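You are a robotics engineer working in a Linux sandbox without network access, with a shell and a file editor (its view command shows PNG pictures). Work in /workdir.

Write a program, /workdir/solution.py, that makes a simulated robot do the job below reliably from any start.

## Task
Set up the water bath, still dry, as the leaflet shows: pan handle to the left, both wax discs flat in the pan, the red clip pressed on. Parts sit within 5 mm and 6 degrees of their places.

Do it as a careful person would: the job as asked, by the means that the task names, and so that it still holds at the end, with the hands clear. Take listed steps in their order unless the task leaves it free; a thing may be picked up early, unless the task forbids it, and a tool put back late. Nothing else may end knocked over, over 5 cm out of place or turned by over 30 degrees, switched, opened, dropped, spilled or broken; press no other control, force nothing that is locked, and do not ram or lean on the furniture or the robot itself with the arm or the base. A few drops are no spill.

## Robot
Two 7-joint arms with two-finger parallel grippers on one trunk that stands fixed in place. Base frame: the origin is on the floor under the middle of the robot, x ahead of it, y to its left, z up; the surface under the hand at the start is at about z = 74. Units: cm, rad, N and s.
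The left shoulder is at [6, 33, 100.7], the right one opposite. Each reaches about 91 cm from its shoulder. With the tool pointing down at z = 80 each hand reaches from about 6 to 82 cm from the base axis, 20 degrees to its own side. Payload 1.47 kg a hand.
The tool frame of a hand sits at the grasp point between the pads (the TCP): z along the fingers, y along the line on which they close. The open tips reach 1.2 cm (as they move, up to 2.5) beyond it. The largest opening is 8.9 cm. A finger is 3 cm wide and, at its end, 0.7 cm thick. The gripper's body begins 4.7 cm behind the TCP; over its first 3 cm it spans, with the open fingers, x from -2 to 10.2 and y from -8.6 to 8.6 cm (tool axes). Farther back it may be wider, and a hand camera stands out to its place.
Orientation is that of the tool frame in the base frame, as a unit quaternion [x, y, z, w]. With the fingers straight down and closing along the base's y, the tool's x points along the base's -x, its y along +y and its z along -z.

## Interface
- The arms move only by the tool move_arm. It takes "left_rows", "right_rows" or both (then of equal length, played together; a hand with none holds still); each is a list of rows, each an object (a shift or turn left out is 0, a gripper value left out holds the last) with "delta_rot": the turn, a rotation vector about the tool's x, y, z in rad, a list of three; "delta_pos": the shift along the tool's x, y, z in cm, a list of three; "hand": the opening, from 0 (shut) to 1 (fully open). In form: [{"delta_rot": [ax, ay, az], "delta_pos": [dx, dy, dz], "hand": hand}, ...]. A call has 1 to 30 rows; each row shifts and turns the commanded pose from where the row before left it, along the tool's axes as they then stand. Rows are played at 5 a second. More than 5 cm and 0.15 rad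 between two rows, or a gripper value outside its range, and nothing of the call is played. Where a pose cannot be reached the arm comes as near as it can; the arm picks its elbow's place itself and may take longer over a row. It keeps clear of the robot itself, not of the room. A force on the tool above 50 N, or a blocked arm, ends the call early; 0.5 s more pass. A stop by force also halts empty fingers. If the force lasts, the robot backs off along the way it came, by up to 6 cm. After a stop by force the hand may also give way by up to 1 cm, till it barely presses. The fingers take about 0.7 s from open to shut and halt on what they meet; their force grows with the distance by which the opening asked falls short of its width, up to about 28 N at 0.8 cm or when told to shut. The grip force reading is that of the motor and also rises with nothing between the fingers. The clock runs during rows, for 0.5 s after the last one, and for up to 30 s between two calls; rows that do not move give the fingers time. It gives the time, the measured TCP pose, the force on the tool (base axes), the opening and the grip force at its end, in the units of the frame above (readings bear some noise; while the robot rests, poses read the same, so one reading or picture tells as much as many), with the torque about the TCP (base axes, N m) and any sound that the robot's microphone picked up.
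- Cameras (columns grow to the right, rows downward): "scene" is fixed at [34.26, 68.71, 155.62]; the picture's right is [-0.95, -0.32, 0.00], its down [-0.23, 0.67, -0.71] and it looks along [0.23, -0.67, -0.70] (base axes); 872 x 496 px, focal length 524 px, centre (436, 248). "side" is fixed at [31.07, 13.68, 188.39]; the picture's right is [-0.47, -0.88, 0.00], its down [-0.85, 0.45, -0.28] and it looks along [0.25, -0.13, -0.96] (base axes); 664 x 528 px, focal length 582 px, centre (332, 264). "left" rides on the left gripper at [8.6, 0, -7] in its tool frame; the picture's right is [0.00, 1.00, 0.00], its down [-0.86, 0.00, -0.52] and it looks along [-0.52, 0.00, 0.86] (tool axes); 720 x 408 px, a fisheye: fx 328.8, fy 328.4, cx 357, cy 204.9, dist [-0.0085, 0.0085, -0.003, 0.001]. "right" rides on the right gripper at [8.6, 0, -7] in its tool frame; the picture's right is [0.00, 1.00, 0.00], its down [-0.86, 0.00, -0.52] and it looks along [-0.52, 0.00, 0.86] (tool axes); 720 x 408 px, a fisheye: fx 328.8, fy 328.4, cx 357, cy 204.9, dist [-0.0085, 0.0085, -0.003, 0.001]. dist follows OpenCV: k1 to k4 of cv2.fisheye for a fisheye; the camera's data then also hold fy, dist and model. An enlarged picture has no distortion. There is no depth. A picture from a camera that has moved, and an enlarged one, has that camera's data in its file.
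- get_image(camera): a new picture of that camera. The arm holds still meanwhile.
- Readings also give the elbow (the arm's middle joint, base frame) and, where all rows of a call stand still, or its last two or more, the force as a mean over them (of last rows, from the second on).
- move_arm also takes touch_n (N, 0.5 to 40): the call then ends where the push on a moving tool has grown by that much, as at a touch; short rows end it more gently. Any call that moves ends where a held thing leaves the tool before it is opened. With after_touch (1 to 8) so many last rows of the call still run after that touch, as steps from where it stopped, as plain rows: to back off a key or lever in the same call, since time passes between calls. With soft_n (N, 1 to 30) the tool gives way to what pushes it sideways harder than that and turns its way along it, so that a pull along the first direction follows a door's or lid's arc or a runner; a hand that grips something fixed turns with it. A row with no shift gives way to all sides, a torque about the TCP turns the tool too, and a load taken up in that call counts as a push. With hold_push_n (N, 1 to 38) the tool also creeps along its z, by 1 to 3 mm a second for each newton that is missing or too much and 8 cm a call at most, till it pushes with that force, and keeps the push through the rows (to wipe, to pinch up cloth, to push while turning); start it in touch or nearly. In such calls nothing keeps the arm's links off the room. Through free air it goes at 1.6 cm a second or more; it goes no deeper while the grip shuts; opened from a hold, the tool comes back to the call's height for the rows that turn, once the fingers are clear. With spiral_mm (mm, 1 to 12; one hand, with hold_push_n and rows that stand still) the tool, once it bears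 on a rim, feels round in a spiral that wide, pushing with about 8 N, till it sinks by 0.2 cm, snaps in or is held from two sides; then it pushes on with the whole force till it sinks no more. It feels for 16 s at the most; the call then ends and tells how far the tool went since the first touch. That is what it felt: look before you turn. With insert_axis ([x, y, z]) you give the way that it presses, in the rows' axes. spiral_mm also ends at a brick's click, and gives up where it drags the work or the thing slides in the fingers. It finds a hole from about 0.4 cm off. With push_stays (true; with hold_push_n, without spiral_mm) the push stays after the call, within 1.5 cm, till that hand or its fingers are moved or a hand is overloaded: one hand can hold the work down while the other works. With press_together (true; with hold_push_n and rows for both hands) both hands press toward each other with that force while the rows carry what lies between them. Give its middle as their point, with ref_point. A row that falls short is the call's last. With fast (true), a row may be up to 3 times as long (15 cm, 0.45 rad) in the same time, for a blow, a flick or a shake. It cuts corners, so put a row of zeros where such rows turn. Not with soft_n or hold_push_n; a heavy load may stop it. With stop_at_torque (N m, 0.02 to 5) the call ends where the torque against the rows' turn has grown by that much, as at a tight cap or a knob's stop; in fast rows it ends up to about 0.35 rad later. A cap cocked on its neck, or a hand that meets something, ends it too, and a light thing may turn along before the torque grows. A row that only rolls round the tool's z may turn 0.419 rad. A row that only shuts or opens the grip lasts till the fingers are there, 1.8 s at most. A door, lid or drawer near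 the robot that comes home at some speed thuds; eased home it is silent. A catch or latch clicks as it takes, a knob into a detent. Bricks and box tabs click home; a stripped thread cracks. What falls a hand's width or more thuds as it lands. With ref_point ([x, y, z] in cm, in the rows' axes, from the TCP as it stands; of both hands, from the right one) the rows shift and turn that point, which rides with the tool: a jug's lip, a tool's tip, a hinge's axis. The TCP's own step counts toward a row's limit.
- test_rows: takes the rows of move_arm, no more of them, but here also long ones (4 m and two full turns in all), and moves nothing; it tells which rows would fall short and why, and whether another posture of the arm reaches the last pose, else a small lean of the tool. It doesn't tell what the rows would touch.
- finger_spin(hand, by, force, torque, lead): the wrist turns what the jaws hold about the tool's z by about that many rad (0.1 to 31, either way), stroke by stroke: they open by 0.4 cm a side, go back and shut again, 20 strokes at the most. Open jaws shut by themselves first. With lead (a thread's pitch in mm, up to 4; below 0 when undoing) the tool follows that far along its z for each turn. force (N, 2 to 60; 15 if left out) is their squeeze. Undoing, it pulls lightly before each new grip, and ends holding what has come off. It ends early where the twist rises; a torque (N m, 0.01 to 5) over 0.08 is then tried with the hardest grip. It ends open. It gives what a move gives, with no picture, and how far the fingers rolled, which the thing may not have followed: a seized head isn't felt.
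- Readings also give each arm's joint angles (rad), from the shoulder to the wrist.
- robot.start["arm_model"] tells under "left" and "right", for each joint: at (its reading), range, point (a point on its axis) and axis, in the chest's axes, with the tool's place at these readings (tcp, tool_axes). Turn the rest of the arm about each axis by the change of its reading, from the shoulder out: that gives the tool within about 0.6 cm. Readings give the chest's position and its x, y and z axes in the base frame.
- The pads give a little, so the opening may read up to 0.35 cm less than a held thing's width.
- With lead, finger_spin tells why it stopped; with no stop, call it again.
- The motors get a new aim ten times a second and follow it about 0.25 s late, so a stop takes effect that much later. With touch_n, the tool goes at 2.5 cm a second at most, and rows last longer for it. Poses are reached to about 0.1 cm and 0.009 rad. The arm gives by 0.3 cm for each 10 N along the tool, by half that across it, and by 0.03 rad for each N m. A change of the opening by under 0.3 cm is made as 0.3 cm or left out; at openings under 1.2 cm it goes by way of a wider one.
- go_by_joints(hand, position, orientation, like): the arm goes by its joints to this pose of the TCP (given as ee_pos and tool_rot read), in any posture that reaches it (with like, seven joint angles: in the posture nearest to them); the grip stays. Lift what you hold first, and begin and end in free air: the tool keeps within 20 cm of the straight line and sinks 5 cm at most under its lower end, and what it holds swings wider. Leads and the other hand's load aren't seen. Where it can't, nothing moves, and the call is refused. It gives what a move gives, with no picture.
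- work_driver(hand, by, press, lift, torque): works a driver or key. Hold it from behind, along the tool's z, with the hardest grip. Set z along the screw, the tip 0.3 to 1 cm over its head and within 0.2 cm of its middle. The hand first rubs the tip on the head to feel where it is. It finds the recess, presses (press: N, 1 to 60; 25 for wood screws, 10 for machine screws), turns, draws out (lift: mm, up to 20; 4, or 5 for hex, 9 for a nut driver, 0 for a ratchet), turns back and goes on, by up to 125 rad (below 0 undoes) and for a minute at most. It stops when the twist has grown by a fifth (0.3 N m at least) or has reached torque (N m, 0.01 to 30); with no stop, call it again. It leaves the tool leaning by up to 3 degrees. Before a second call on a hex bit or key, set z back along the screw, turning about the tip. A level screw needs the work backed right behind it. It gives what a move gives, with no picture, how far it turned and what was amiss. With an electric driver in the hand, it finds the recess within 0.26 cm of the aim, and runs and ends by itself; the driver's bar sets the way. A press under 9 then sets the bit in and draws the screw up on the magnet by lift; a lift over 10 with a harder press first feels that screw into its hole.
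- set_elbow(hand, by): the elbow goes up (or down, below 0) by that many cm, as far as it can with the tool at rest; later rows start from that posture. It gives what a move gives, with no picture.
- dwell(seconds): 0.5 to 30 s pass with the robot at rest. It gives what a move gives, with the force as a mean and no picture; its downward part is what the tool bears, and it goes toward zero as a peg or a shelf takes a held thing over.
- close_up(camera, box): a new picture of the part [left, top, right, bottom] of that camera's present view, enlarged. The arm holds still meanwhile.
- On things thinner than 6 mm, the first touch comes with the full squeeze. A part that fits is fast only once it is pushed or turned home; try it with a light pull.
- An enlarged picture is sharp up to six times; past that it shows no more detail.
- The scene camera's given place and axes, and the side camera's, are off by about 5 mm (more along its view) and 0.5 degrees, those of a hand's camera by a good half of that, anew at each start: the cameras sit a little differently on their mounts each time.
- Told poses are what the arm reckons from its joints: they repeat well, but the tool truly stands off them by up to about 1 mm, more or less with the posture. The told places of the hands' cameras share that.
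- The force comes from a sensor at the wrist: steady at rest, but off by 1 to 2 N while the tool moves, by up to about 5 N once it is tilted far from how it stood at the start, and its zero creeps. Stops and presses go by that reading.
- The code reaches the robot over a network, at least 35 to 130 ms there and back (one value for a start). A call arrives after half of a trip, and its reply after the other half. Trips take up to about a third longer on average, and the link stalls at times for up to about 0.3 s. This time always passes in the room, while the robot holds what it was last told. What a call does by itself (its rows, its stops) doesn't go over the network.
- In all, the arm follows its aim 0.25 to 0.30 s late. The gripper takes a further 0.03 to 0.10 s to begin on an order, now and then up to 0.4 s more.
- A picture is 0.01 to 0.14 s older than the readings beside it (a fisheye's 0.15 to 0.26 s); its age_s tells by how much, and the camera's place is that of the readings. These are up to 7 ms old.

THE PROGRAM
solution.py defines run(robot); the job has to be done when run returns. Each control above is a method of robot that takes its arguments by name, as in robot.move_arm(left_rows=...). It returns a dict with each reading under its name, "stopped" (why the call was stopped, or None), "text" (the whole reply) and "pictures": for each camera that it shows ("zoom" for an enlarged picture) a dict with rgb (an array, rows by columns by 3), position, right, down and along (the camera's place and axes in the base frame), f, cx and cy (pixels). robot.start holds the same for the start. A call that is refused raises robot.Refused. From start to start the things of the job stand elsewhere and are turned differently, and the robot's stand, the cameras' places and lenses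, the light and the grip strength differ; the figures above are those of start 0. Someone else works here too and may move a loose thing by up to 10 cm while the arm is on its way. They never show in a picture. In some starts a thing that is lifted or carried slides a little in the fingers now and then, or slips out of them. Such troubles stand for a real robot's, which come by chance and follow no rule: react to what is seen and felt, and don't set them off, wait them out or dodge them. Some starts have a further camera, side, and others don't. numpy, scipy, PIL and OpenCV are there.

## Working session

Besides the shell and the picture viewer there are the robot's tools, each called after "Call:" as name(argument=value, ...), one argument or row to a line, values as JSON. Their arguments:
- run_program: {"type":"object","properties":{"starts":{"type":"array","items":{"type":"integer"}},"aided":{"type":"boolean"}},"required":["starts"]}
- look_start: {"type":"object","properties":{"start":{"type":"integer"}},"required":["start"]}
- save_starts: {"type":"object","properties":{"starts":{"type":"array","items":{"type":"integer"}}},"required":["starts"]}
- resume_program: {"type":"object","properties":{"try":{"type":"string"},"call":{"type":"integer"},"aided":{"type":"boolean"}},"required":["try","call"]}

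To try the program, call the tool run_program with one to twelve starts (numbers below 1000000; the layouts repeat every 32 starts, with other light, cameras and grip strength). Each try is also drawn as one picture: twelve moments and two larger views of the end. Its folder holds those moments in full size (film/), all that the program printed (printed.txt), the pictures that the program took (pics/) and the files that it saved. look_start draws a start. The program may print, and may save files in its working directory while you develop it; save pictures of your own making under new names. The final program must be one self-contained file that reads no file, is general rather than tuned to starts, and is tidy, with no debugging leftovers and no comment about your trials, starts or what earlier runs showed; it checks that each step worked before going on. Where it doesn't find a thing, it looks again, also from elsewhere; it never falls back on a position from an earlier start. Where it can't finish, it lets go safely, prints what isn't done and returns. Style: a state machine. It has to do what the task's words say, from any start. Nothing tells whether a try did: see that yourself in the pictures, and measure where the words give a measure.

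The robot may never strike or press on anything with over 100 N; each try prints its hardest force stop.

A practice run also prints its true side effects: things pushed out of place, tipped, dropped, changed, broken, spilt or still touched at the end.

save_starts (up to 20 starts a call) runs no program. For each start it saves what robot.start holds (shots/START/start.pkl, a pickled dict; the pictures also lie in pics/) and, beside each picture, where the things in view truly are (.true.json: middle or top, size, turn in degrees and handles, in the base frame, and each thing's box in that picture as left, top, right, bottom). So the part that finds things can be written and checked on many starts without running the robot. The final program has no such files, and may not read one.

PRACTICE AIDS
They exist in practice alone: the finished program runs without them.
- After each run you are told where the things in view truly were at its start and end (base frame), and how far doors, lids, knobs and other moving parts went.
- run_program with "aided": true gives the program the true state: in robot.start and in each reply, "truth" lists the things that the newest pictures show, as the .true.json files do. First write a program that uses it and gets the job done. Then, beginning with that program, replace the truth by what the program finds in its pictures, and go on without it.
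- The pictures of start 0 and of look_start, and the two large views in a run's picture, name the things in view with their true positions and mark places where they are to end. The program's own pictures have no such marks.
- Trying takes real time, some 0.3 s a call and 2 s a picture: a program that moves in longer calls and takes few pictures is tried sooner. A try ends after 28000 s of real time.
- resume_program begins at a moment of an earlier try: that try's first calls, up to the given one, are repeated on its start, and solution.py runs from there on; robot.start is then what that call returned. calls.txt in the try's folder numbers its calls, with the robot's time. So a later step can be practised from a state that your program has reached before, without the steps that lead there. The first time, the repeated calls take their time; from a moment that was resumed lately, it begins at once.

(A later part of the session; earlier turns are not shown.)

```bash
cd /workdir && cat src/80_skills.py
```

```text
# ---------------------------------------------------------------------------------------------
# Skills
# ---------------------------------------------------------------------------------------------

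WORKSPACE = np.array([(36, -62, 72), (100, 62, 88)])
FIRST_STATIONS = [((61, 40, 115), 0, 22), ((61, 13, 115), 0, 22)]
LAST_STATIONS = [((54, 48, 116), -50, 15), ((64, 24, 112), -80, 25), ((57, 9, 114), -20, 30)]
TOP_VIEWS = range(0, 360, 30), (0, 18, 36, 54)
SIDE_VIEWS = range(30, 151, 15), (-36, -24, -12, 0)
GOOD_SCORE, SURE_SCORE = 0.45, 0.7
TOUCH, MOST_PUSH = 2.5, 45.0


class Lost(Trouble):
    """A thing is not where it was believed to be."""


class Worker:
    """Moves the arms about the scene, looks at it, and keeps what is known of it up to date."""

    def __init__(self, robot):
        self.arms = [Arm(robot, side) for side in ("left", "right")]
        self.scene = Scene()
        self.arm = None
        self.held = None
        self.grip = None

    def arms_for(self, T):
        """The arms, the better one to work at a pose with first; the one at work is favoured."""
        return sorted(self.arms, key=lambda arm: np.linalg.norm(arm.chain.points[0] - T[:3, 3]) - 8 * (arm is self.arm))

    def travel(self, arm, target, gap=None):
        """Take a hand through free air to a pose, with the other hand out of the way."""
        if self.arm not in (None, arm) or (arm.swivel > 1.2 and not self.held):
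            self.park()
        self.arm = arm
        load = [(self.held.shape, inverse(self.grip.tool))] if self.held else []
        self.steer(arm, target, self.scene.things(self.held), gap, load)

    def steer(self, arm, target, things, gap, load=()):
        bodies = [(hand_shape(min(arm.gap, gap or FULL_GAP)), np.eye(4)), *load]
        arm.follow(route(arm, target, bodies, self.scene, things), gap=gap)
        if target is arm.parking and arm.swivel > 0.4:
            arm.go_by_joints(target)
        elif 0.4 < arm.swivel < 1.3 and arm.joints[1] > 0.3:
            arm.raise_elbow()

    def park(self):
        if self.arm:
            self.steer(self.arm, self.arm.parking, self.scene.things(), FULL_GAP)
        self.arm = None

    # Looking

    def stations(self, thorough):
        """Rounds of (arm, tool pose) to look from: over the workspace, over the bath, and from elsewhere."""
        def spread(stations):
            return [(arm, pose((x, y * arm.outward, z), tool_down(yaw * arm.outward * DEG, lean * DEG)))
                    for arm in sorted(self.arms, key=lambda arm: arm is not self.arm)
                    for (x, y, z), yaw, lean in stations]

        yield spread(FIRST_STATIONS), not thorough
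        if self.scene.warmer.pose is not None:
            arm = self.arms_for(self.scene.warmer.pose)[0]
            tools = [camera_over(self.scene.warmer.pose[:3, 3] + shift, tool_down(-30 * DEG * arm.outward, lean * DEG))
                     for shift, lean in (((1, 0, 42), 30), ((-9, 5 * arm.outward, 39), 45))]
            yield [(arm, tool) for tool in tools], True
        yield spread(LAST_STATIONS), True

    def survey(self, thorough):
        """Look over the workspace and find all that is not in its place yet."""
        views = []
        for stations, enough in self.stations(thorough):
            for arm, tool in stations:
                self.travel(arm, tool, FULL_GAP)
                if not arm.calibrated:
                    arm.calibrate()
                    arm.set_gap(FULL_GAP)
                views.append(arm.look())
            if self.find_fixtures(views) and enough and self.find_parts(views):
                return

    def find_fixtures(self, views):
        scene = self.scene
        if scene.warmer.pose is None:
            fit = search(WARMER_LOOKS, views, [(Evidence(views, *WORKSPACE), np.arange(77, 83.1, 0.8))], [])
            if fit is None:
                return False
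            scene.warmer.pose = levelled(fit.pose, WARMER.centre)
        if scene.leaflet is None:
            behind = apply(scene.warmer.pose, BOARD.outline)[:, 0].max() + 1.5
            evidence = Evidence(views, (behind, *WORKSPACE[0, 1:]), WORKSPACE[1])
            fit = search(LEAFLET_LOOKS, views, [(evidence, [scene.table_level])], [], SLIDING)
            scene.leaflet = (LEAFLET, fit.pose) if fit else (LEAFLET_ROOM, scene.warmer.pose @ LEAFLET_ROOM_PLACE)
        return True

    def find_parts(self, views):
        """Search the board and the table, and at any height the bath and where a part last was."""
        scene = self.scene

        def around(T, height):
            low, high = np.add(T[:3, 3] * [1, 1, 0], [(-14, -14, WORKSPACE[0, 2]), (14, 14, scene.board_level + height)])
            return Evidence(views, low, high), np.arange(scene.table_level, high[2], 0.8)

        loose = {part: part.pose for part in scene.parts if not part.placed}
        for part in loose:
            part.pose = None
        height = max(apply(T, shape.outline)[:, 2].max() for shape, T in scene.things() if shape.radius < 15)
        areas = [(Evidence(views, *WORKSPACE), (scene.board_level, scene.table_level)),
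                 around(scene.warmer.pose, height - scene.board_level + 1)]
        for part, last in loose.items():
            others = scene.things()
            hints = [scene.seat(part)] * scene.in_turn(part) * (part.picks > 0) + [last] * (last is not None)
            nearby = [] if last is None else [around(last, 6)]
            fit = search(part.looks, views, areas + nearby, others, hints=hints)
            if fit:
                part.pose = part.settled(fit, views, others).pose
                if abs(part.pose[2, 3] - scene.board_level) < 0.3:
                    part.pose[2, 3] = scene.board_level
        lower, upper = scene.discs
        if not lower.placed and upper.pose is not None and (
                lower.pose is None or separation(upper.pose, scene.seat(lower))[0] < 2):
            lower.pose, upper.pose = upper.pose, lower.pose
        return all(part.pose is not None for part in loose)

    def inspect(self, part):
        """Measure a part's pose from close by."""
        scene, views = self.scene, []
        others = scene.things(part)
        for arm in self.arms_for(part.pose):
            for tool in [] if views else vantages(arm, part.shape, part.pose, others, scene.ground(), TOP_VIEWS, 3):
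                self.travel(arm, tool, FULL_GAP)
                views.append(arm.look(part.outline(1.2)))
        if not views:
            raise Trouble(f"no hand can look at the {part.name} from close by")
        fit = part.settled(part.fit([part.pose], views, others), views, others)
        if fit.score < GOOD_SCORE or np.nanmin(fit.scores) < GOOD_SCORE - 0.1:
            raise Lost(f"the {part.name} is not where it was")
        part.pose = fit.pose
        lower, upper = scene.discs
        if part is upper and lower.placed:
            starts = [lower.pose] + [shifted(lower.pose, shift) for shift in 0.5 * ring_points(6)]
            fit = lower.fit(starts, views, scene.things(lower), SHIFTING)
            if fit.score > SURE_SCORE and fit.count > 20:
                lower.pose = fit.pose

    def glance(self, part):
        """Follow a part at rest in one more view; returns how far it lay off."""
        view, others = self.arm.look(part.outline(1.2)), self.scene.things(part)
        if len(visible_edges(part.shape, part.pose, view, others)) < 30:
            return 0.0
        fit = part.fit([part.pose], [view], others, SHIFTING if part.placed else SLIDING)
        if fit.score < GOOD_SCORE:
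            raise Lost(f"the {part.name} is not where it was")
        moved, part.pose = separation(part.pose, fit.pose)[0], fit.pose
        return moved

    def measure_grip(self):
        """See how the held part sits in the fingers."""
        arm, part, in_tool = self.arm, self.held, inverse(self.grip.tool)
        part.pose = arm.tool @ in_tool
        view = arm.look(part.outline(1.15))
        tool = arm.seen_tool
        axes = np.kron(np.eye(2), tool[:3, :3])
        starts = [tool @ pose(slide * EZ, turn(swing * DEG * EY)) @ in_tool
                  for slide, swing in [(0, swing) for swing in either_way(6, 14, 25)] + [(0.4, 0)]]
        fit = part.fit(starts, [view], self.scene.things(part), axes @ IN_FINGERS @ axes.T)
        if fit.score < GOOD_SCORE:
            raise Trouble(f"the {part.name} is not seen in the fingers")
        part.pose, self.grip = fit.pose, Grasp(inverse(fit.pose) @ tool, self.grip.width)

    def watch(self):
        """With the other hand's camera, see from the side how the held part stands over its base."""
        holder, part, scene = self.arm, self.held, self.scene
        watcher = next(arm for arm in self.arms if arm is not holder)
        part.pose = holder.tool @ inverse(self.grip.tool)
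        hand, views = [(hand_shape(holder.gap), holder.tool)], []
        points = np.vstack([part.outline(1.4), scene.seat(part)[:3, 3] + 2.5 * ring_points(8) - 3 * EZ])
        tools = vantages(watcher, part.shape, part.pose, scene.things(part) + hand, scene.ground(), SIDE_VIEWS, 5)
        if not tools:
            raise Trouble(f"the {watcher.side} hand cannot look at the {part.name}")
        try:
            for tool in tools:
                self.steer(watcher, tool, scene.things() + hand, FULL_GAP)
                views.append(watcher.look(points))
        finally:
            self.steer(watcher, watcher.parking, scene.things() + hand, FULL_GAP)
        fits = [thing.fit([thing.pose], views, scene.things(thing) + hand, hold)
                for thing, hold in ((part, FREE), (part.base, LEVEL))]
        if min(fit.score for fit in fits) < GOOD_SCORE:
            raise Trouble(f"the {part.name} is not seen over the {part.base.name}")
        part.pose, part.base.pose = (fit.pose for fit in fits)
        self.grip = Grasp(inverse(part.pose) @ holder.tool, self.grip.width)

    # Handling

    def feel_towards(self, target, way, slow=0.8):
        """Move to a pose, slowly over the last stretch along `way`.  Returns whether a touch ended it."""
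        stopped = None
        if (target[:3, 3] - self.arm.aim[:3, 3]) @ unit(way) > slow:
            stopped = self.arm.move([shifted(target, -slow * unit(way))], step=0.4, touch_n=TOUCH)
        return bool(stopped or self.arm.move([target], step=0.12, touch_n=TOUCH))

    def approach(self, part, hold, gap):
        """Bring a hand to its standoff.  Returns whether the part still lies as planned."""
        self.travel(hold.arm, shifted(hold.tool, hold.standoff), gap)
        return self.glance(part) < 0.5

    def grasp(self, part, hold):
        """From the standoff, close the fingers on a part."""
        arm, tool = hold.arm, part.pose @ hold.grasp.tool
        self.arm.follow([shifted(tool, hold.standoff)])
        if self.feel_towards(tool, -hold.standoff) and separation(arm.tool, tool)[0] > 0.3:
            arm.move([shifted(tool, hold.standoff)])
            raise Lost(f"the fingers met something on their way to the {part.name}")
        if not arm.squeeze(hold.grasp.width) or abs(arm.gap - hold.grasp.width) > 0.45:
            arm.set_gap(hold.gap)
            arm.move([shifted(tool, hold.standoff)])
            raise Lost(f"the fingers missed the {part.name}")
        self.held, self.grip = part, hold.grasp

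    def lift(self, shift):
        start = self.arm.aim
        self.arm.follow([shifted(start, up * EZ) for up in (0.2, 0.6)] + [shifted(start, shift)], step=1.2)

    def lower(self, hold, beyond):
        """Lower the held part till it touches, or is so far `beyond` the place of a hold.  Where
        it catches on the way, try next where the way in is then most likely to be."""
        arm, part, axes = self.arm, self.held, hold.place[:3, :2]
        doubt, steps = np.array(part.doubt), np.linspace(-3, 3, 61)
        grid = np.stack(np.meshgrid(steps, steps, indexing="ij"), axis=-1)
        offsets, belief = grid * doubt, np.exp(-0.5 * np.sum(grid ** 2, axis=-1))
        reach = np.hypot(0.7 * np.array(part.play), 0.025) / (doubt * (steps[1] - steps[0]))
        for _ in range(int(5 * np.prod(doubt / part.play)) + 1):
            chance = ndimage.gaussian_filter(belief, reach, mode="constant")
            goal = shifted(hold.tool, axes @ offsets[np.unravel_index(chance.argmax(), chance.shape)])
            over = shifted(goal, (arm.aim[2, 3] - goal[2, 3]) * EZ)
            stopped = arm.move([over, shifted(goal, -beyond * EZ)], step=0.13, touch_n=TOUCH)
            miss = arm.tool[:3, 3] - hold.tool[:3, 3]
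            if stopped and not arm.squeeze(self.grip.width):
                raise Trouble(f"the {part.name} slipped out")
            if not stopped or miss[2] < part.guided:
                return
            belief *= 1 - 0.85 * np.exp(-0.5 * np.sum(((offsets - miss @ axes) / part.play) ** 2, axis=-1))
            arm.move([shifted(arm.aim, 0.35 * EZ)])
        self.lift(1.5 * EZ)
        raise Trouble(f"the {part.name} catches on its way down")

    def release(self, hold):
        """Open the fingers and draw them back."""
        arm, part = self.arm, self.held
        part.pose, self.held = arm.tool @ inverse(self.grip.tool), None
        arm.set_gap(hold.gap)
        self.arm.follow([shifted(arm.aim, hold.standoff)], step=1.0)

    def touch(self, hold):
        """Set the shut fingertips on a part.  Returns whether they met it."""
        self.travel(hold.arm, shifted(hold.tool, hold.standoff), 0)
        self.arm.follow([hold.tool], step=0.5)
        return self.feel_towards(shifted(hold.tool, -1.5 * EZ), -EZ, 1.8)

    def leave(self, hold):
        """Draw the shut fingertips back from a touch."""
        self.arm.move([shifted(self.arm.aim, 0.8 * EZ)], step=0.4)
        self.arm.rest()
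        self.arm.follow([shifted(hold.tool, hold.standoff)], step=1.0)

    def push_home(self):
        """From a touch, bear down harder and harder till something snaps.  The arm's give to the
        sides is made up for, as it would tip the work.  Returns whether it snapped."""
        arm = self.arm
        touch, unloaded, zero, arm.heard = arm.tool, arm.aim, arm.push, ""
        while "snap" not in arm.heard and arm.push - zero < MOST_PUSH and touch[2, 3] - arm.tool[2, 3] < 1.5:
            step = 0.8 * np.concatenate([touch[:3, 3] - arm.tool[:3, 3], rotvec(touch[:3, :3] @ arm.tool[:3, :3].T)])
            step[2] = -0.25
            if arm.move([nudged(arm.aim, step, arm.aim[:3, 3])]):
                break
        arm.move([unloaded], step=0.4)
        return "snap" in arm.heard

    def withdraw(self):
        """Rise from whatever the hand has come to, as far as there is room."""
        arm, things = self.arm, self.scene.things(self.held)
        hand, arm.aim = hand_shape(arm.gap), arm.tool
        least, top = min(LEAST_ROOM, clearance(hand, arm.aim, things, 1) - 0.1), arm.aim
        while top[2, 3] < min(arm.aim[2, 3] + 10, self.scene.board_level + 24):
            higher = shifted(top, EZ)
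            if clearance(hand, higher, things, 1) < least or not arm.chain.solve([higher])[1][0]:
                break
            top = higher
        arm.move([top], step=1.0)

    def set_down(self, place=None):
        """Put the held part on the board, at best at a given place."""
        planner = Planner(self.scene, [self.arm], self.held, [self.grip])
        stances = (self.held.looks.stances[0], (self.arm.tool @ inverse(self.grip.tool))[:3, :3])
        spots = (places for stance in stances for places in planner.free_spots(stance))
        for places in itertools.chain([] if place is None else [[place]], spots):
            raised = [shifted(T, up * EZ) for T in places for up in (0, 0.3, 0.7, 1.5, 3)]
            hold = planner.sites(raised, planner.now, LIFT)[0].hold(0)
            if hold:
                self.travel(self.arm, shifted(hold.tool, LIFT * EZ))
                self.feel_towards(shifted(hold.tool, -3.5 * EZ), -EZ, 4.5)
                self.release(hold)
                return
        raise Trouble(f"there is no place to set the {self.held.name} down")

    def free_hand(self):
        """Get the hand that was at work empty and clear."""
        arm, part = self.arm, self.held
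        if arm is None:
            return
        if part:
            part.pose = arm.tool @ inverse(self.grip.tool)
            if not arm.squeeze(self.grip.width):
                self.held = None
            elif part.placed:
                arm.set_gap(self.grip.width + 0.7)
                self.held = None
        self.withdraw()
        if self.held:
            self.set_down()

    def let_go(self):
        """Lower what the hand holds till it touches, and open."""
        arm = self.arm
        self.feel_towards(shifted(arm.aim, (self.scene.table_level - arm.aim[2, 3]) * EZ), -EZ)
        arm.set_gap(self.grip.width + 1.0)
        self.held.pose, self.held = arm.tool @ inverse(self.grip.tool), None
        self.withdraw()
```

```bash
cd /workdir && cat src/90_job.py; cat dev/b.py; ls dev
```

```text
# ---------------------------------------------------------------------------------------------
# The job
# ---------------------------------------------------------------------------------------------

WANTED, ALLOWED = (0.25, 2.5 * DEG), (0.5, 6 * DEG)
AWKWARD, NEAR = 3.5, 0.9
MOST_PICKS, MOST_ADJUSTMENTS, MOST_TROUBLES = 9, 3, 20


class State(Enum):
    START = auto()
    SURVEY = auto()
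    CHOOSE = auto()
    CHECK = auto()
    PLAN = auto()
    PICK = auto()
    SET_DOWN = auto()
    CARRY = auto()
    ALIGN = auto()
    PLACE = auto()
    PRESS = auto()
    ADJUST = auto()
    NUDGE = auto()
    REVIEW = auto()
    RECOVER = auto()
    FINISH = auto()
    END = auto()


class Job:
    """The state machine.  Each state is a method that returns the next state."""

    def __init__(self, robot):
        self.robot, self.worker = robot, Worker(robot)
        self.scene = self.worker.scene
        self.part = self.move = self.put = None
        self.to_seat = self.snapped = self.reviewed = False
        self.foreseen = set()
        self.troubles = 0

    def run(self, state=State.START):
        while state is not State.END:
            try:
                state = getattr(self, state.name.lower())()
            except (Trouble, self.robot.Refused) as trouble:
                print(f"{state.name.lower()}: {trouble}")
                if state in (State.PICK, State.CARRY, State.ALIGN, State.PLACE):
                    self.move.pick.grasp.cost += 0.7
                self.troubles += 1
                state = State.RECOVER if self.troubles < MOST_TROUBLES else State.FINISH

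    def planner(self, part, grasps=None):
        return Planner(self.scene, self.worker.arms, part, grasps)

    def start(self):
        for arm in self.worker.arms:
            arm.go_by_joints(arm.parking)
        return State.SURVEY

    def survey(self):
        scene, first = self.scene, self.scene.warmer.pose is None
        self.worker.survey(thorough=not first)
        if scene.warmer.pose is None:
            raise Trouble("the warmer is not in sight")
        if first:
            self.worker.inspect(scene.warmer)
        return State.REVIEW

    def choose(self):
        """Put right what sits a little off.  Else take the leaflet's next part, unless a later
        one has to be moved out of a spot that will be too tight by its turn."""
        scene = self.scene
        lower, upper = scene.discs
        for self.part in scene.in_sight():
            if self.part.follows or self.part is lower or self.part.adjustments >= MOST_ADJUSTMENTS:
                continue
            if not all(scene.within(part, *WANTED) for part in (scene.discs if self.part is upper else [self.part])):
                return State.NUDGE if self.part is upper else State.ADJUST
        waiting = [part for part in scene.parts if not part.placed]
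        if not waiting:
            return State.FINISH if self.reviewed else State.REVIEW
        self.part = waiting[0]
        if self.part.pose is None:
            raise Lost(f"the {self.part.name} is not in sight")
        for later in waiting[1:]:
            if later.pose is not None and later not in self.foreseen and later.shape.radius < 5:
                self.foreseen.add(later)
                if self.planner(later).direct(AWKWARD) is None:
                    self.part = later
                    break
        return State.CHECK

    def check(self):
        """See from close by whether the part is in its seat."""
        scene, part = self.scene, self.part
        if part is scene.clip and scene.in_turn(part) and not part.picks:
            self.worker.inspect(part.base)
        self.worker.inspect(part)
        part.placed = scene.in_turn(part) and scene.seated(part)
        if part.placed and part is scene.clip and not self.snapped:
            part.placed = False
            return State.PRESS
        return State.CHOOSE if part.placed else State.PLAN

    def plan(self):
        scene, part = self.scene, self.part
        if part.picks >= MOST_PICKS:
            return State.FINISH
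        planner = self.planner(part)
        direct, detour = planner.direct(), None
        if direct is None:
            detour = planner.by_spot(np.inf) or planner.by_two_spots()
        elif direct.cost > AWKWARD and not part.picks:
            detour = planner.by_spot(direct.cost - 0.5)
        self.move, self.to_seat = detour or direct, detour is None
        if detour is None and not scene.in_turn(part):
            return State.CHOOSE
        if self.move is None:
            raise Trouble(f"the {part.name} cannot be grasped where it lies")
        return State.PICK

    def pick(self):
        worker, part, hold = self.worker, self.part, self.move.pick
        if not worker.approach(part, hold, hold.gap):
            return State.CHECK
        part.picks, part.adjustments, self.reviewed = part.picks + 1, 0, False
        worker.grasp(part, hold)
        worker.lift(hold.standoff)
        worker.measure_grip()
        self.put = self.move.put
        return State.CARRY if self.to_seat else State.SET_DOWN

    def set_down(self):
        self.worker.set_down(self.put.place)
        return State.CHOOSE

    def plan_put(self):
        """The hold that seats the part as it now sits in the fingers, at best turned as planned."""
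        worker, part = self.worker, self.part
        planner = Planner(self.scene, [worker.arm], part, [worker.grip])
        for site in planner.seat_sites([part.nearest_alike(self.scene.seat(part), self.put.place)]) + planner.seats:
            if site.hold(0):
                return site.hold(0)
        raise Trouble(f"the {part.name} sits badly in the fingers")

    def carry(self):
        """Bring the part over its seat, till the camera sees it there."""
        worker, part = self.worker, self.part
        self.put = self.plan_put()
        worker.travel(worker.arm, shifted(self.put.tool, part.hover * EZ))
        for _ in range(4):
            worker.measure_grip()
            worker.glance(part.base)
            self.put = self.plan_put()
            above = shifted(self.put.tool, part.hover * EZ)
            distance, angle = separation(worker.arm.aim, above)
            if distance < 1.0 and angle < 8 * DEG:
                worker.arm.follow([above], step=0.5, turn_step=0.05)
            else:
                worker.travel(worker.arm, above)
            if distance < 0.3 and angle < 2 * DEG:
                return State.ALIGN if part.follows else State.PLACE
        raise Trouble(f"the {part.name} does not stay put in the fingers")

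    def align(self):
        """Line a close-fitting part up with its base, as the other hand's camera sees them."""
        worker = self.worker
        for _ in range(3):
            worker.watch()
            self.put = self.plan_put()
            above = shifted(self.put.tool, self.part.hover * EZ)
            distance, angle = separation(worker.arm.aim, above)
            if distance > 2.0 or angle > 15 * DEG:
                return State.CARRY
            worker.arm.follow([above], step=0.5, turn_step=0.05)
            if distance < 0.5 and angle < 3 * DEG:
                return State.PLACE
        raise Trouble(f"the {self.part.name} does not stay put in the fingers")

    def place(self):
        """Lower the part onto its seat, and let go."""
        worker, part = self.worker, self.part
        if not (part.follows or part.falls[0]):
            worker.lower(self.put, -NEAR)
            worker.measure_grip()
            self.put = self.plan_put()
        seat = self.scene.seat(part)
        worker.lower(self.put, 0 if self.put.place[2, 3] > seat[2, 3] + 0.1 else 0.5)
        worker.release(self.put)
        part.pose = shifted(part.pose, (seat[2, 3] - part.pose[2, 3]) * EZ)
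        if not part.placed:
            return State.CHECK
        for rider in self.scene.parts:
            if rider.rests_on(part):
                rider.pose = part.pose @ inverse(self.move.pick.place) @ rider.pose
        return State.REVIEW

    def press(self):
        """Press the clip home with the shut fingertips."""
        worker, clip = self.worker, self.part
        clip.pose = pose(clip.pose[:3, 3], clip.base.pose[:3, :3])
        hold = self.planner(clip, CLIP_TOUCHES).hold_in_place()
        if hold is None:
            raise Trouble("the clip cannot be reached to press it")
        self.snapped, self.reviewed = worker.touch(hold) and worker.push_home(), False
        worker.leave(hold)
        if not self.snapped:
            hold.grasp.cost += 1.0
            raise Trouble("the clip did not snap on")
        worker.travel(hold.arm, hold.arm.aim, FULL_GAP)
        clip.placed = True
        return State.REVIEW

    def adjust(self):
        """Lift a seated part a little, with all that it carries, to place it better."""
        worker, part = self.worker, self.part
        hold = self.planner(part).hold_in_place()
        part.adjustments += 1 if hold else MOST_ADJUSTMENTS
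        if hold is None:
            return State.CHOOSE
        self.move, self.put, self.reviewed = Move(hold, hold), hold, False
        hold.grasp.cost += 0.3
        if not worker.approach(part, hold, hold.gap):
            return State.REVIEW
        worker.grasp(part, hold)
        worker.lift(NEAR * EZ)
        return State.PLACE

    def nudge(self):
        """Slide the wax discs with the shut fingertips: under a light push the upper one slides
        on the lower one, and under a firm push both go together."""
        worker, (lower, upper) = self.worker, self.scene.discs
        hold = self.planner(upper, DISC_TOUCHES).hold_in_place()
        low, high = [(self.scene.seat(disc) - disc.pose)[:3, 3] * [1, 1, 0] for disc in (lower, upper)]
        alone = np.linalg.norm(high - low) > WANTED[0] and upper.adjustments % 2 == 0
        shift, push, discs = (high - low, 1.0, [upper]) if alone else ((high + low) / 2, 5.0, [lower, upper])
        upper.adjustments += 1 if hold else MOST_ADJUSTMENTS
        if hold is None or np.linalg.norm(shift) < 0.15:
            return State.CHOOSE
        self.reviewed = False
        if worker.touch(hold):
            start = worker.arm.aim
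            worker.arm.move([start] * 4 + [shifted(start, 1.15 * shift)], step=0.4, hold_push_n=push)
            for disc in discs:
                disc.pose = shifted(disc.pose, shift)
        worker.leave(hold)
        return State.CHECK

    def review(self):
        """Look over what has been built."""
        for part in self.scene.in_sight():
            part.placed = False
            self.worker.inspect(part)
            part.placed = self.scene.seated(part)
        self.reviewed = True
        return State.CHOOSE

    def recover(self):
        self.worker.free_hand()
        self.foreseen.clear()
        return State.SURVEY

    def finish(self):
        """Leave both hands empty and clear, and tell what is not done."""
        worker, scene = self.worker, self.scene
        with suppress(Trouble, self.robot.Refused):
            worker.free_hand()
        with suppress(Trouble, self.robot.Refused):
            if worker.held:
                worker.let_go()
            worker.park()
        faults = [f"the {part.name} is not {'within its tolerance' if part.placed else 'in place'}"
                  for part in scene.parts if not (part.placed and scene.within(part, *ALLOWED))]
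        print("Not done: " + "; ".join(faults) if faults else "The water bath is set up.")
        return State.END


def run(robot):
    Job(robot).run()
# usage: b.py "{opts}" [extra files]   |  b.py final
import sys; sys.path.insert(0,'/workdir/dev')
from tools import load
s=load()
if sys.argv[1:]!=['final']:
    s+=open('/workdir/dev/h.py').read().replace('__OPT__',sys.argv[1] if len(sys.argv)>1 else '{}')
    for f in sys.argv[2:]: s+='\n'+open(f).read()
open('/workdir/solution.py','w').write(s); compile(s,'solution.py','exec')
b.py
ba.py
ba0.py
ba1.py
base.py
build.py
ed.py
h.py
lib.py
models0.py
mont.py
off.py
ortho.py
rec.py
s.py
sim.py
t1.py
t10.py
t11.py
t12.py
t13.py
t2.py
t3.py
t4.py
t5.py
t6.py
t7.py
t8.py
t9.py
tools.py
x1.py
x2.py
x3.py
x_survey.py
```

```bash
cd /workdir && cat dev/h.py dev/off.py dev/s.py dev/sim.py; ls runs/039_start9 | head -50
```

```text
# ---- development harness
import pickle,time as _t,os,traceback
np.set_printoptions(precision=2,suppress=True,linewidth=170)
OPT=__OPT__
_log=open('dev.txt','w'); _jl=open('joints.txt','w')
def D(*a): print(*a,file=_log,flush=True)
def vec(T): return np.r_[T[:3,3],rotvec(T[:3,:3])/DEG]
class Rec:
    def __init__(s,r): s._r=r; s.start=r.start; s.Refused=r.Refused; s.n=0; s.clock=0; s.truth=None; s.views=[]
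    def __getattr__(s,n):
        f=getattr(s._r,n)
        def g(**k):
            r=f(**k); s.n+=1; s.clock=r.get('clock',s.clock)
            if r.get('truth'): s.truth=r['truth']
            if n in('move_arm','go_by_joints'):
                side='left' if 'left_rows' in k or k.get('hand')=='left' else 'right'; print(s.n,side,*r[side+'_ee_pos'],*r[side+'_tool_rot'],*r[side+'_joint angles'],*r[side+'_elbow'],r[side+'_finger_gap'],*r[side+'_contact_force'],file=_jl,flush=True)
            snd=[l for l in r['text'].split('\n') if l.startswith('heard')]
            if r.get('stopped') or snd:
                side='left' if 'left_rows' in k else 'right'
                D(f'   #{s.n} {n} stop:',(r.get('stopped') or '').replace('the force on the tool changed by as much as was asked; the commanded pose now lies on the row\'s line, as far along as the tool got','touch'),snd,np.array(r.get(side+'_contact_force',[])))
            return r
        return g
_fit=fit_shape; FITS=[]
def fit_shape(shape,start,views,others=(),*a,**k):
    f=_fit(shape,start,views,others,*a,**k); FITS.append((shape,start,views,others,f)); del FITS[:-40]; return f
def overlay(v,shape,T,others,out=420):
    px=project_edges(shape.edges[visible_edges(shape,T,v,others)],T,v)[1]; k=out/max(v.size)
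    im=np.clip(cv2.resize(v.rgb,None,fx=k,fy=k,interpolation=cv2.INTER_AREA)*1.3,0,255).astype(np.uint8)
    for u in (px+.5)*k-.5: cv2.circle(im,(int(u[0]*16),int(u[1]*16)),12,(0,255,0),-1,cv2.LINE_AA,4)
    c=np.zeros((out,out,3),np.uint8); c[:im.shape[0],:im.shape[1]]=im[:out,:out]; return c[:,:,::-1]
def traced(cls,name):
    f=getattr(cls,name)
    def g(self,*a,**k):
        global DEPTH
        if not DEPTH: FITS.clear()
        DEPTH+=1; part=a[0] if a and name!='measure_grip' else self.held; before=part.pose; grip=self.grip
        try: return f(self,*a,**k)
        finally:
            DEPTH-=1; mine=[x for x in FITS if x[0] is part.shape]; n=ROBOT.n
            if mine:
                sh,st,vs,oth,ft=min(mine,key=lambda x:separation(x[4].pose,part.pose)[0]) if part.pose is not before else max(mine,key=lambda x:x[4].score)
                ch=vec(inverse(grip.tool)@self.grip.tool) if name=='measure_grip' else np.r_[part.pose[:3,3]-before[:3,3],rotvec(part.pose[:3,:3]@before[:3,:3].T)/DEG]
                D(f'  #{n} {name} {part.name}',round(float(ft.score),2),np.array(ft.scores),ft.count,'d',ch,'at',part.pose[:3,3],f'tilt {tilt(ft.pose)/DEG:.1f} hd {heading(part.pose)/DEG:.1f}')
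                cv2.imwrite(f'v{n:03d}_{name[:4]}_{part.name[:5].strip()}.jpg',np.hstack([overlay(v,sh,ft.pose,oth) for v in vs]))
                if OPT.get('views'): pickle.dump(dict(part=part.name,start=st,pose=ft.pose,views=[dict(rgb=v.rgb,f=v.f,cx=v.centre[0]+.5,cy=v.centre[1]+.5,camera=v.camera,tool=v.covers[0][1]) for v in vs],gap=self.arm.gap,scene=snap(JOB)),open(f'v{n:03d}_{name[:4]}_{part.name[:5].strip()}.pkl','wb'))
    setattr(cls,name,g)
DEPTH=0
_mv=Arm.move
def move(a,targets,*x,**k):
    r=_mv(a,targets,*x,**k)
    if not r: print('   miss',a.tool[:3,3]-a.aim[:3,3],rotvec(a.tool[:3,:3]@a.aim[:3,:3].T)/DEG,file=_jl,flush=True)
    return r
Arm.move=move
for _n in('inspect','glance','measure_grip'): traced(Worker,_n)
_w=Worker.watch
def watch(self):
    FITS.clear(); part=self.held; b0=part.base.pose; p0=self.arm.tool@inverse(self.grip.tool)
    try: return _w(self)
    finally:
        ims=[]
        for p,T0_ in((part,p0),(part.base,b0)):
            mine=[x for x in FITS if x[0] is p.shape]
            if mine:
                sh,st,vs,oth,ft=min(mine,key=lambda x:separation(x[4].pose,p.pose)[0])
                D(f'  #{ROBOT.n} watch {p.name}',round(float(ft.score),2),np.array(ft.scores),ft.count,'d',np.r_[ft.pose[:3,3]-T0_[:3,3],rotvec(ft.pose[:3,:3]@T0_[:3,:3].T)/DEG],f'spread {ft.spread:.3f}',[v.eye.round(0) for v in vs] if p is part else '')
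                ims.append(np.hstack([overlay(v,sh,ft.pose,oth) for v in vs]))
        if ims:
            cv2.imwrite(f'v{ROBOT.n:03d}_watch_{part.name[:5].strip()}.jpg',np.vstack(ims))
            if OPT.get('views'): pickle.dump(dict(part=part.name,start=p0,base=b0,hand=self.arm.tool,hgap=self.arm.gap,views=[dict(rgb=v.rgb,f=v.f,cx=v.centre[0]+.5,cy=v.centre[1]+.5,camera=v.camera,tool=v.covers[0][1]) for v in vs],gap=FULL_GAP,scene=snap(JOB)),open(f'v{ROBOT.n:03d}_watch.pkl','wb'))
Worker.watch=watch
_fp=Worker.find_parts
def find_parts(self,views):
    before=snap(JOB); r=_fp(self,views)
    if not r: pickle.dump(dict(views=[dict(rgb=v.rgb,f=v.f,cx=v.centre[0]+.5,cy=v.centre[1]+.5,camera=v.camera,tool=v.covers[0][1]) for v in views],gap=FULL_GAP,scene=before,start=START),open(f'survey{ROBOT.n:03d}.pkl','wb'))
    return r
Worker.find_parts=find_parts
def snap(job):
    w,sc=job.worker,job.scene; allp=[sc.warmer]+sc.parts
    ix=lambda p:None if p is None else allp.index(p)
    H=lambda h:h and (h.arm.side,h.grasp.tool,h.grasp.width,h.place,h.gap,h.standoff,h.cost)
    return dict(parts=[(p.pose,p.placed) for p in allp],leaf=sc.leaflet and (sc.leaflet[0] is LEAFLET,sc.leaflet[1]),part=ix(job.part),held=ix(w.held),grip=w.grip and (w.grip.tool,w.grip.width),
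      arm=w.arm and w.arm.side,arms=[(a.aim,a.camera_error,a.calibrated) for a in w.arms],move=job.move and (H(job.move.pick),H(job.move.put)),put=H(job.put),to_seat=job.to_seat,snapped=job.snapped,foreseen=[ix(p) for p in job.foreseen])
def restore(job,d):
    w,sc=job.worker,job.scene; allp=[sc.warmer]+sc.parts; A={a.side:a for a in w.arms}
    P=lambda i:None if i is None else allp[i]
    H=lambda h:h and Hold(A[h[0]],Grasp(h[1],h[2]),*h[3:])
    for p,(T,pl) in zip(allp,d['parts']): p.pose,p.placed=T,pl
    sc.leaflet=d['leaf'] and (LEAFLET if d['leaf'][0] else LEAFLET_ROOM,d['leaf'][1]); job.part=P(d['part']); w.held=P(d['held']); w.grip=d['grip'] and Grasp(*d['grip'])
    w.arm=A.get(d['arm']); job.move=d['move'] and Move(*map(H,d['move'])); job.put=H(d['put']); job.to_seat=d['to_seat']; job.snapped=d.get('snapped',False); job.foreseen={P(i) for i in d['foreseen']}
    for a,x in zip(w.arms,d['arms']): a.aim,a.camera_error,a.calibrated=x
def hdesc(h): return f"{h.arm.side[0]} w{h.grasp.width} g{h.gap:.1f} c{h.cost:.1f} sl{angle_between(h.tool[:3,2],-EZ)/DEG:.0f} at{h.tool[:3,3]} cam{np.arctan2(h.tool[1,0],h.tool[0,0])/DEG:.0f}"
def staged(state):
    f=getattr(Job,state.name.lower())
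    def g(self):
        pickle.dump(dict(snap(self),state=state.name,start=START),open(f's{ROBOT.n:03d}_{state.name}.pkl','wb'))
        D(f'#{ROBOT.n} t{ROBOT.clock:.0f} w{_t.time()-T0:.0f} cpu{_t.process_time():.0f} {state.name} {self.part.name if self.part else ""}')
        if OPT.get('until')==(state.name,self.part and self.part.name): return State.END
        try: r=f(self)
        except Exception as e: D('  !!',repr(e),[(a.joints,a.aim[:3,3]) for a in self.worker.arms if a is self.worker.arm]); raise
        if state is State.PLAN and self.move: D('  plan',self.to_seat,round(self.move.cost,1),hdesc(self.move.pick),'->',hdesc(self.move.put))
        if state is State.SURVEY: D('  leaf',self.scene.leaflet[0] is LEAFLET,'cal',[(a.calibrated,vec(a.camera_error)) for a in self.worker.arms],[p.name for p in self.scene.parts if p.pose is None])
        if state is State.CHECK and r is not State.PLAN: D('  err',(inverse(self.scene.seat(self.part))@self.part.pose)[:3,3],np.array(self.part.errors(self.scene.seat(self.part)))/[1,DEG])
        if state is State.FINISH: D('  * FINAL',*[f"{p.name[:3]}:{p.errors(self.scene.seat(p))[0]:.2f}/{p.errors(self.scene.seat(p))[1]/DEG:.1f}" if p.placed else p.name[:3]+':NO' for p in self.scene.parts])
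        return r
    setattr(Job,state.name.lower(),g)
def run(robot):
    global ROBOT,JOB,START,T0
    T0=_t.time(); ROBOT=Rec(robot); state=State.START
    d=OPT.get('resume') and pickle.load(open(OPT['resume'],'rb'))
    START=d['start'] if d else dict({k:v for k,v in robot.start.items() if k not in('pictures','truth')},pictures={s:dict(robot.start['pictures'][s],rgb=np.zeros(robot.start['pictures'][s]['rgb'].shape[:2]+(0,))) for s in('left','right')})
    ROBOT.start=START; JOB=Job(ROBOT)
    if d:
        ROBOT.n=int(os.path.basename(OPT['resume'])[1:].split('_')[0]); restore(JOB,d); state=State[OPT.get('state',d['state'])]
        r=robot.start if 'left_ee_pos' in robot.start else ROBOT.dwell(seconds=.5)
        for a in JOB.worker.arms: a.reading=r
    globals().update(OPT.get('set',{}))
    for s in State:
        if s is not State.END: staged(s)
    if 'setup' in globals(): setup(JOB)
    try: (experiment(JOB) if 'experiment' in globals() else JOB.run(state))
    except Exception: D(traceback.format_exc()); print(traceback.format_exc()[-600:])
    D(f'end #{ROBOT.n} t{ROBOT.clock:.0f} w{_t.time()-T0:.0f}')
from lib import *
from types import SimpleNamespace as NS
_h=open('/workdir/dev/h.py').read()
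exec(_h[_h.index('def snap'):_h.index('def staged')])
def load_job(f):
    d=pickle.load(open(f,'rb')); job=Job(NS(start=d['start'],Refused=Exception)); restore(job,d)
    for a in job.worker.arms:
        q=a.chain.solve([a.aim])[0][0]
        a.reading=dict(a.reading,**{a.side+'_ee_pos':a.aim[:3,3],a.side+'_tool_rot':Rotation.from_matrix(a.aim[:3,:3]).as_quat(),a.side+'_joint angles':q})
    return job
def load_views(f):
    d=pickle.load(open(f,'rb'))
    d['V']=[View(v,v['camera'],[(fingers_shape(d['gap']),v['tool'])]) for v in d['views']]
    return d
# short digest of dev.txt:  s.py RUN [RUN..]
import sys,glob,re
for pat in sys.argv[1:]:
  for f in sorted(glob.glob(f'/workdir/runs/{pat}*/dev.txt'),key=lambda f:int(re.search(r'start(\d+)',f)[1])):
    out=[]; name=''
    for l in open(f):
        l=l.rstrip()
        if l.startswith('#'):
            w=l.split(); name=' '.join(w[5:])[:5].strip()
            if w[4] in('RECOVER','ADJUST','NUDGE'): out.append(f'{w[0]}{w[4][:3]}')
        elif l.startswith('  err'):
            v=re.findall(r'\[([^\]]*)\]',l)[1].split(); out.append(f'{name}:{float(v[0]):.2f}/{float(v[1]):.1f}')
        elif l.startswith('  plan False'): out.append(f'via({name})')
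        elif l.startswith('  !!'): out.append('!!'+l[5:].split(' [(')[0][:110])
        elif l.startswith('  leaf'):
            if 'leaf False' in l or 'False_' in l or not l.endswith('[]'): out.append('SURVEY?'+l[:13]+l[l.rindex('['):])
        elif l.startswith('  *'): out.append(l[3:])
        elif l.startswith('end'): out.append(l)
        elif 'Traceback' in l: out.append('CRASH')
    print(f.split('/')[-2],' '.join(out))
# planner-only simulation on synthetic layouts:  sim.py first last
import os; os.environ['OMP_NUM_THREADS']=os.environ['OPENBLAS_NUM_THREADS']='1'
import sys,time,glob,traceback; sys.path.insert(0,'/workdir/dev')
from off import *
import lib
cv2.setNumThreads(1)
BASES=[sorted(glob.glob(d+'/s*_CHOOSE.pkl'))[0] for d in ['runs/030_start0','runs/030_start3','runs/036_start1','runs/036_start2','runs/036_start4','runs/036_start6','runs/036_start7','runs/036_start8']]
def setr(a,T,gap=None):
    q=a.chain.solve([T],[a.joints])[0][0]; q[2]*=0.5
    a.reading=dict(a.reading,**{a.side+'_ee_pos':T[:3,3],a.side+'_tool_rot':Rotation.from_matrix(T[:3,:3]).as_quat(),a.side+'_joint angles':q}); a.aim=T
    if gap is not None: a.reading[a.side+'_finger_gap']=gap
def move(a,targets,step=0,turn_step=0,gap=None,**o):
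    for T in targets: setr(a,T,gap)
Arm.move=move; Arm.set_gap=lambda a,g:setr(a,a.aim,g); Arm.squeeze=lambda a,w:(setr(a,a.aim,w),True)[1]
Arm.rest=Arm.raise_elbow=lambda a:None
def gbj(a,T): setr(a,T); a.reading[a.side+'_joint angles']=a.chain.solve([T])[0][0]
Arm.go_by_joints=gbj; Arm.look=lambda a,p=None:None
Part.fit=lambda s,starts,*a,**k:Fit(starts[0],1.0,100,[1.0]); Part.settled=lambda s,f,*a:f
Worker.glance=lambda s,p:0.0
def mg(s): s.held.pose=s.arm.tool@inverse(s.grip.tool)
Worker.measure_grip=mg; Worker.push_home=lambda s:True; Worker.survey=lambda s,thorough:None
def ft(s,target,way,slow=.8):
    if s.held:
        T=target@inverse(s.grip.tool); target=shifted(target,(s.scene.board_level-apply(T,s.held.shape.outline)[:,2].min())*EZ)
    s.arm.move([target]); return slow>1
Worker.feel_towards=ft
def low(s,hold,beyond): s.arm.move([shifted(hold.tool,max(-beyond,0)*EZ)])
Worker.lower=low
def layout(seed,tight=0.6):
    rng=np.random.default_rng(seed); job=load_job(BASES[seed%len(BASES)]); sc=job.scene; W=sc.warmer.pose
    small=[sc.thermometer,sc.clip,*sc.discs]
    for p in small: p.pose=None
    for p in [sc.pot,sc.trivet,sc.collar,sc.pan]+small:
        old=p.pose
        while True:
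            R=turn(rng.uniform(0,7)*EZ)@p.looks.stances[0]
            if p in small: a=rng.uniform(0,2*np.pi); c=rng.uniform(13.5,21)*np.array([np.cos(a),np.sin(a),0])
            else: c=apply(inverse(W)@old,p.shape.centre)*[1,1,0]+rng.uniform(-3,3,3)*[1,1,0]
            T=W@pose(c-R@p.shape.centre*[1,1,0]-(p.shape.outline@R[2]).min()*EZ,R)
            if -17<c[1]<14.5 and clearance(p.shape,T,sc.things(p),2)>(tight if p in small else 1.5): p.pose=T; break
    return job
def one(seed):
    job=layout(seed); sc=job.scene; W=inverse(sc.warmer.pose); log=[]; t=time.time(); state=State.CHOOSE; first={p:apply(W@p.pose,p.shape.centre) for p in sc.parts}
    job.robot=NS(Refused=ZeroDivisionError)
    while state not in(State.END,State.FINISH):
        try:
            new=getattr(job,state.name.lower())()
            if state is State.PLAN and new is State.PICK and (not job.to_seat or job.move.cost>3): log.append(f"{'' if job.to_seat else 'via '}{job.part.name[:5]}:{job.move.cost:.1f}")
            state=new
        except Trouble as e:
            log.append(f'!! {state.name} {job.part.name} {e} @{first[job.part][:2].round(1)}'); pickle.dump(dict(snap(job),state=state.name,start=job.worker.arms[0].robot.start),open(f'tmp/sim{seed}.pkl','wb')); break
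        except Exception: log.append(traceback.format_exc()[-400:]); break
    else: job.worker.park()
    return f'{seed} {time.time()-t:.0f}s '+' '.join(log)
if __name__=='__main__':
    from multiprocessing import Pool
    seeds=range(int(sys.argv[1]),int(sys.argv[2])) if len(sys.argv)==3 else [int(x) for x in sys.argv[1].split(',')]
    with Pool(os.cpu_count(),maxtasksperchild=1) as P:
        for l in P.imap_unordered(one,seeds): print(l,flush=True)
calls.txt
dev.txt
film
film.png
joints.txt
pics
printed.txt
s000_START.pkl
s002_SURVEY.pkl
s037_CHECK.pkl
s037_CHOOSE.pkl
s037_REVIEW.pkl
s044_PICK.pkl
s044_PLAN.pkl
s054_SET_DOWN.pkl
s060_CHECK.pkl
s060_CHOOSE.pkl
s068_PICK.pkl
s068_PLAN.pkl
s080_SET_DOWN.pkl
s086_CHECK.pkl
s086_CHOOSE.pkl
s095_PICK.pkl
s095_PLAN.pkl
s106_CARRY.pkl
s113_PLACE.pkl
s120_CHECK.pkl
s128_ADJUST.pkl
s128_CHOOSE.pkl
s136_PLACE.pkl
s143_REVIEW.pkl
s151_CHECK.pkl
s151_CHOOSE.pkl
s157_PICK.pkl
s157_PLAN.pkl
s167_CARRY.pkl
s173_PLACE.pkl
s180_CHECK.pkl
s187_CHECK.pkl
s187_CHOOSE.pkl
s196_PICK.pkl
s196_PLAN.pkl
s205_RECOVER.pkl
s207_SURVEY.pkl
s226_REVIEW.pkl
s242_CHECK.pkl
s242_CHOOSE.pkl
s251_PICK.pkl
s251_PLAN.pkl
s261_CARRY.pkl
```

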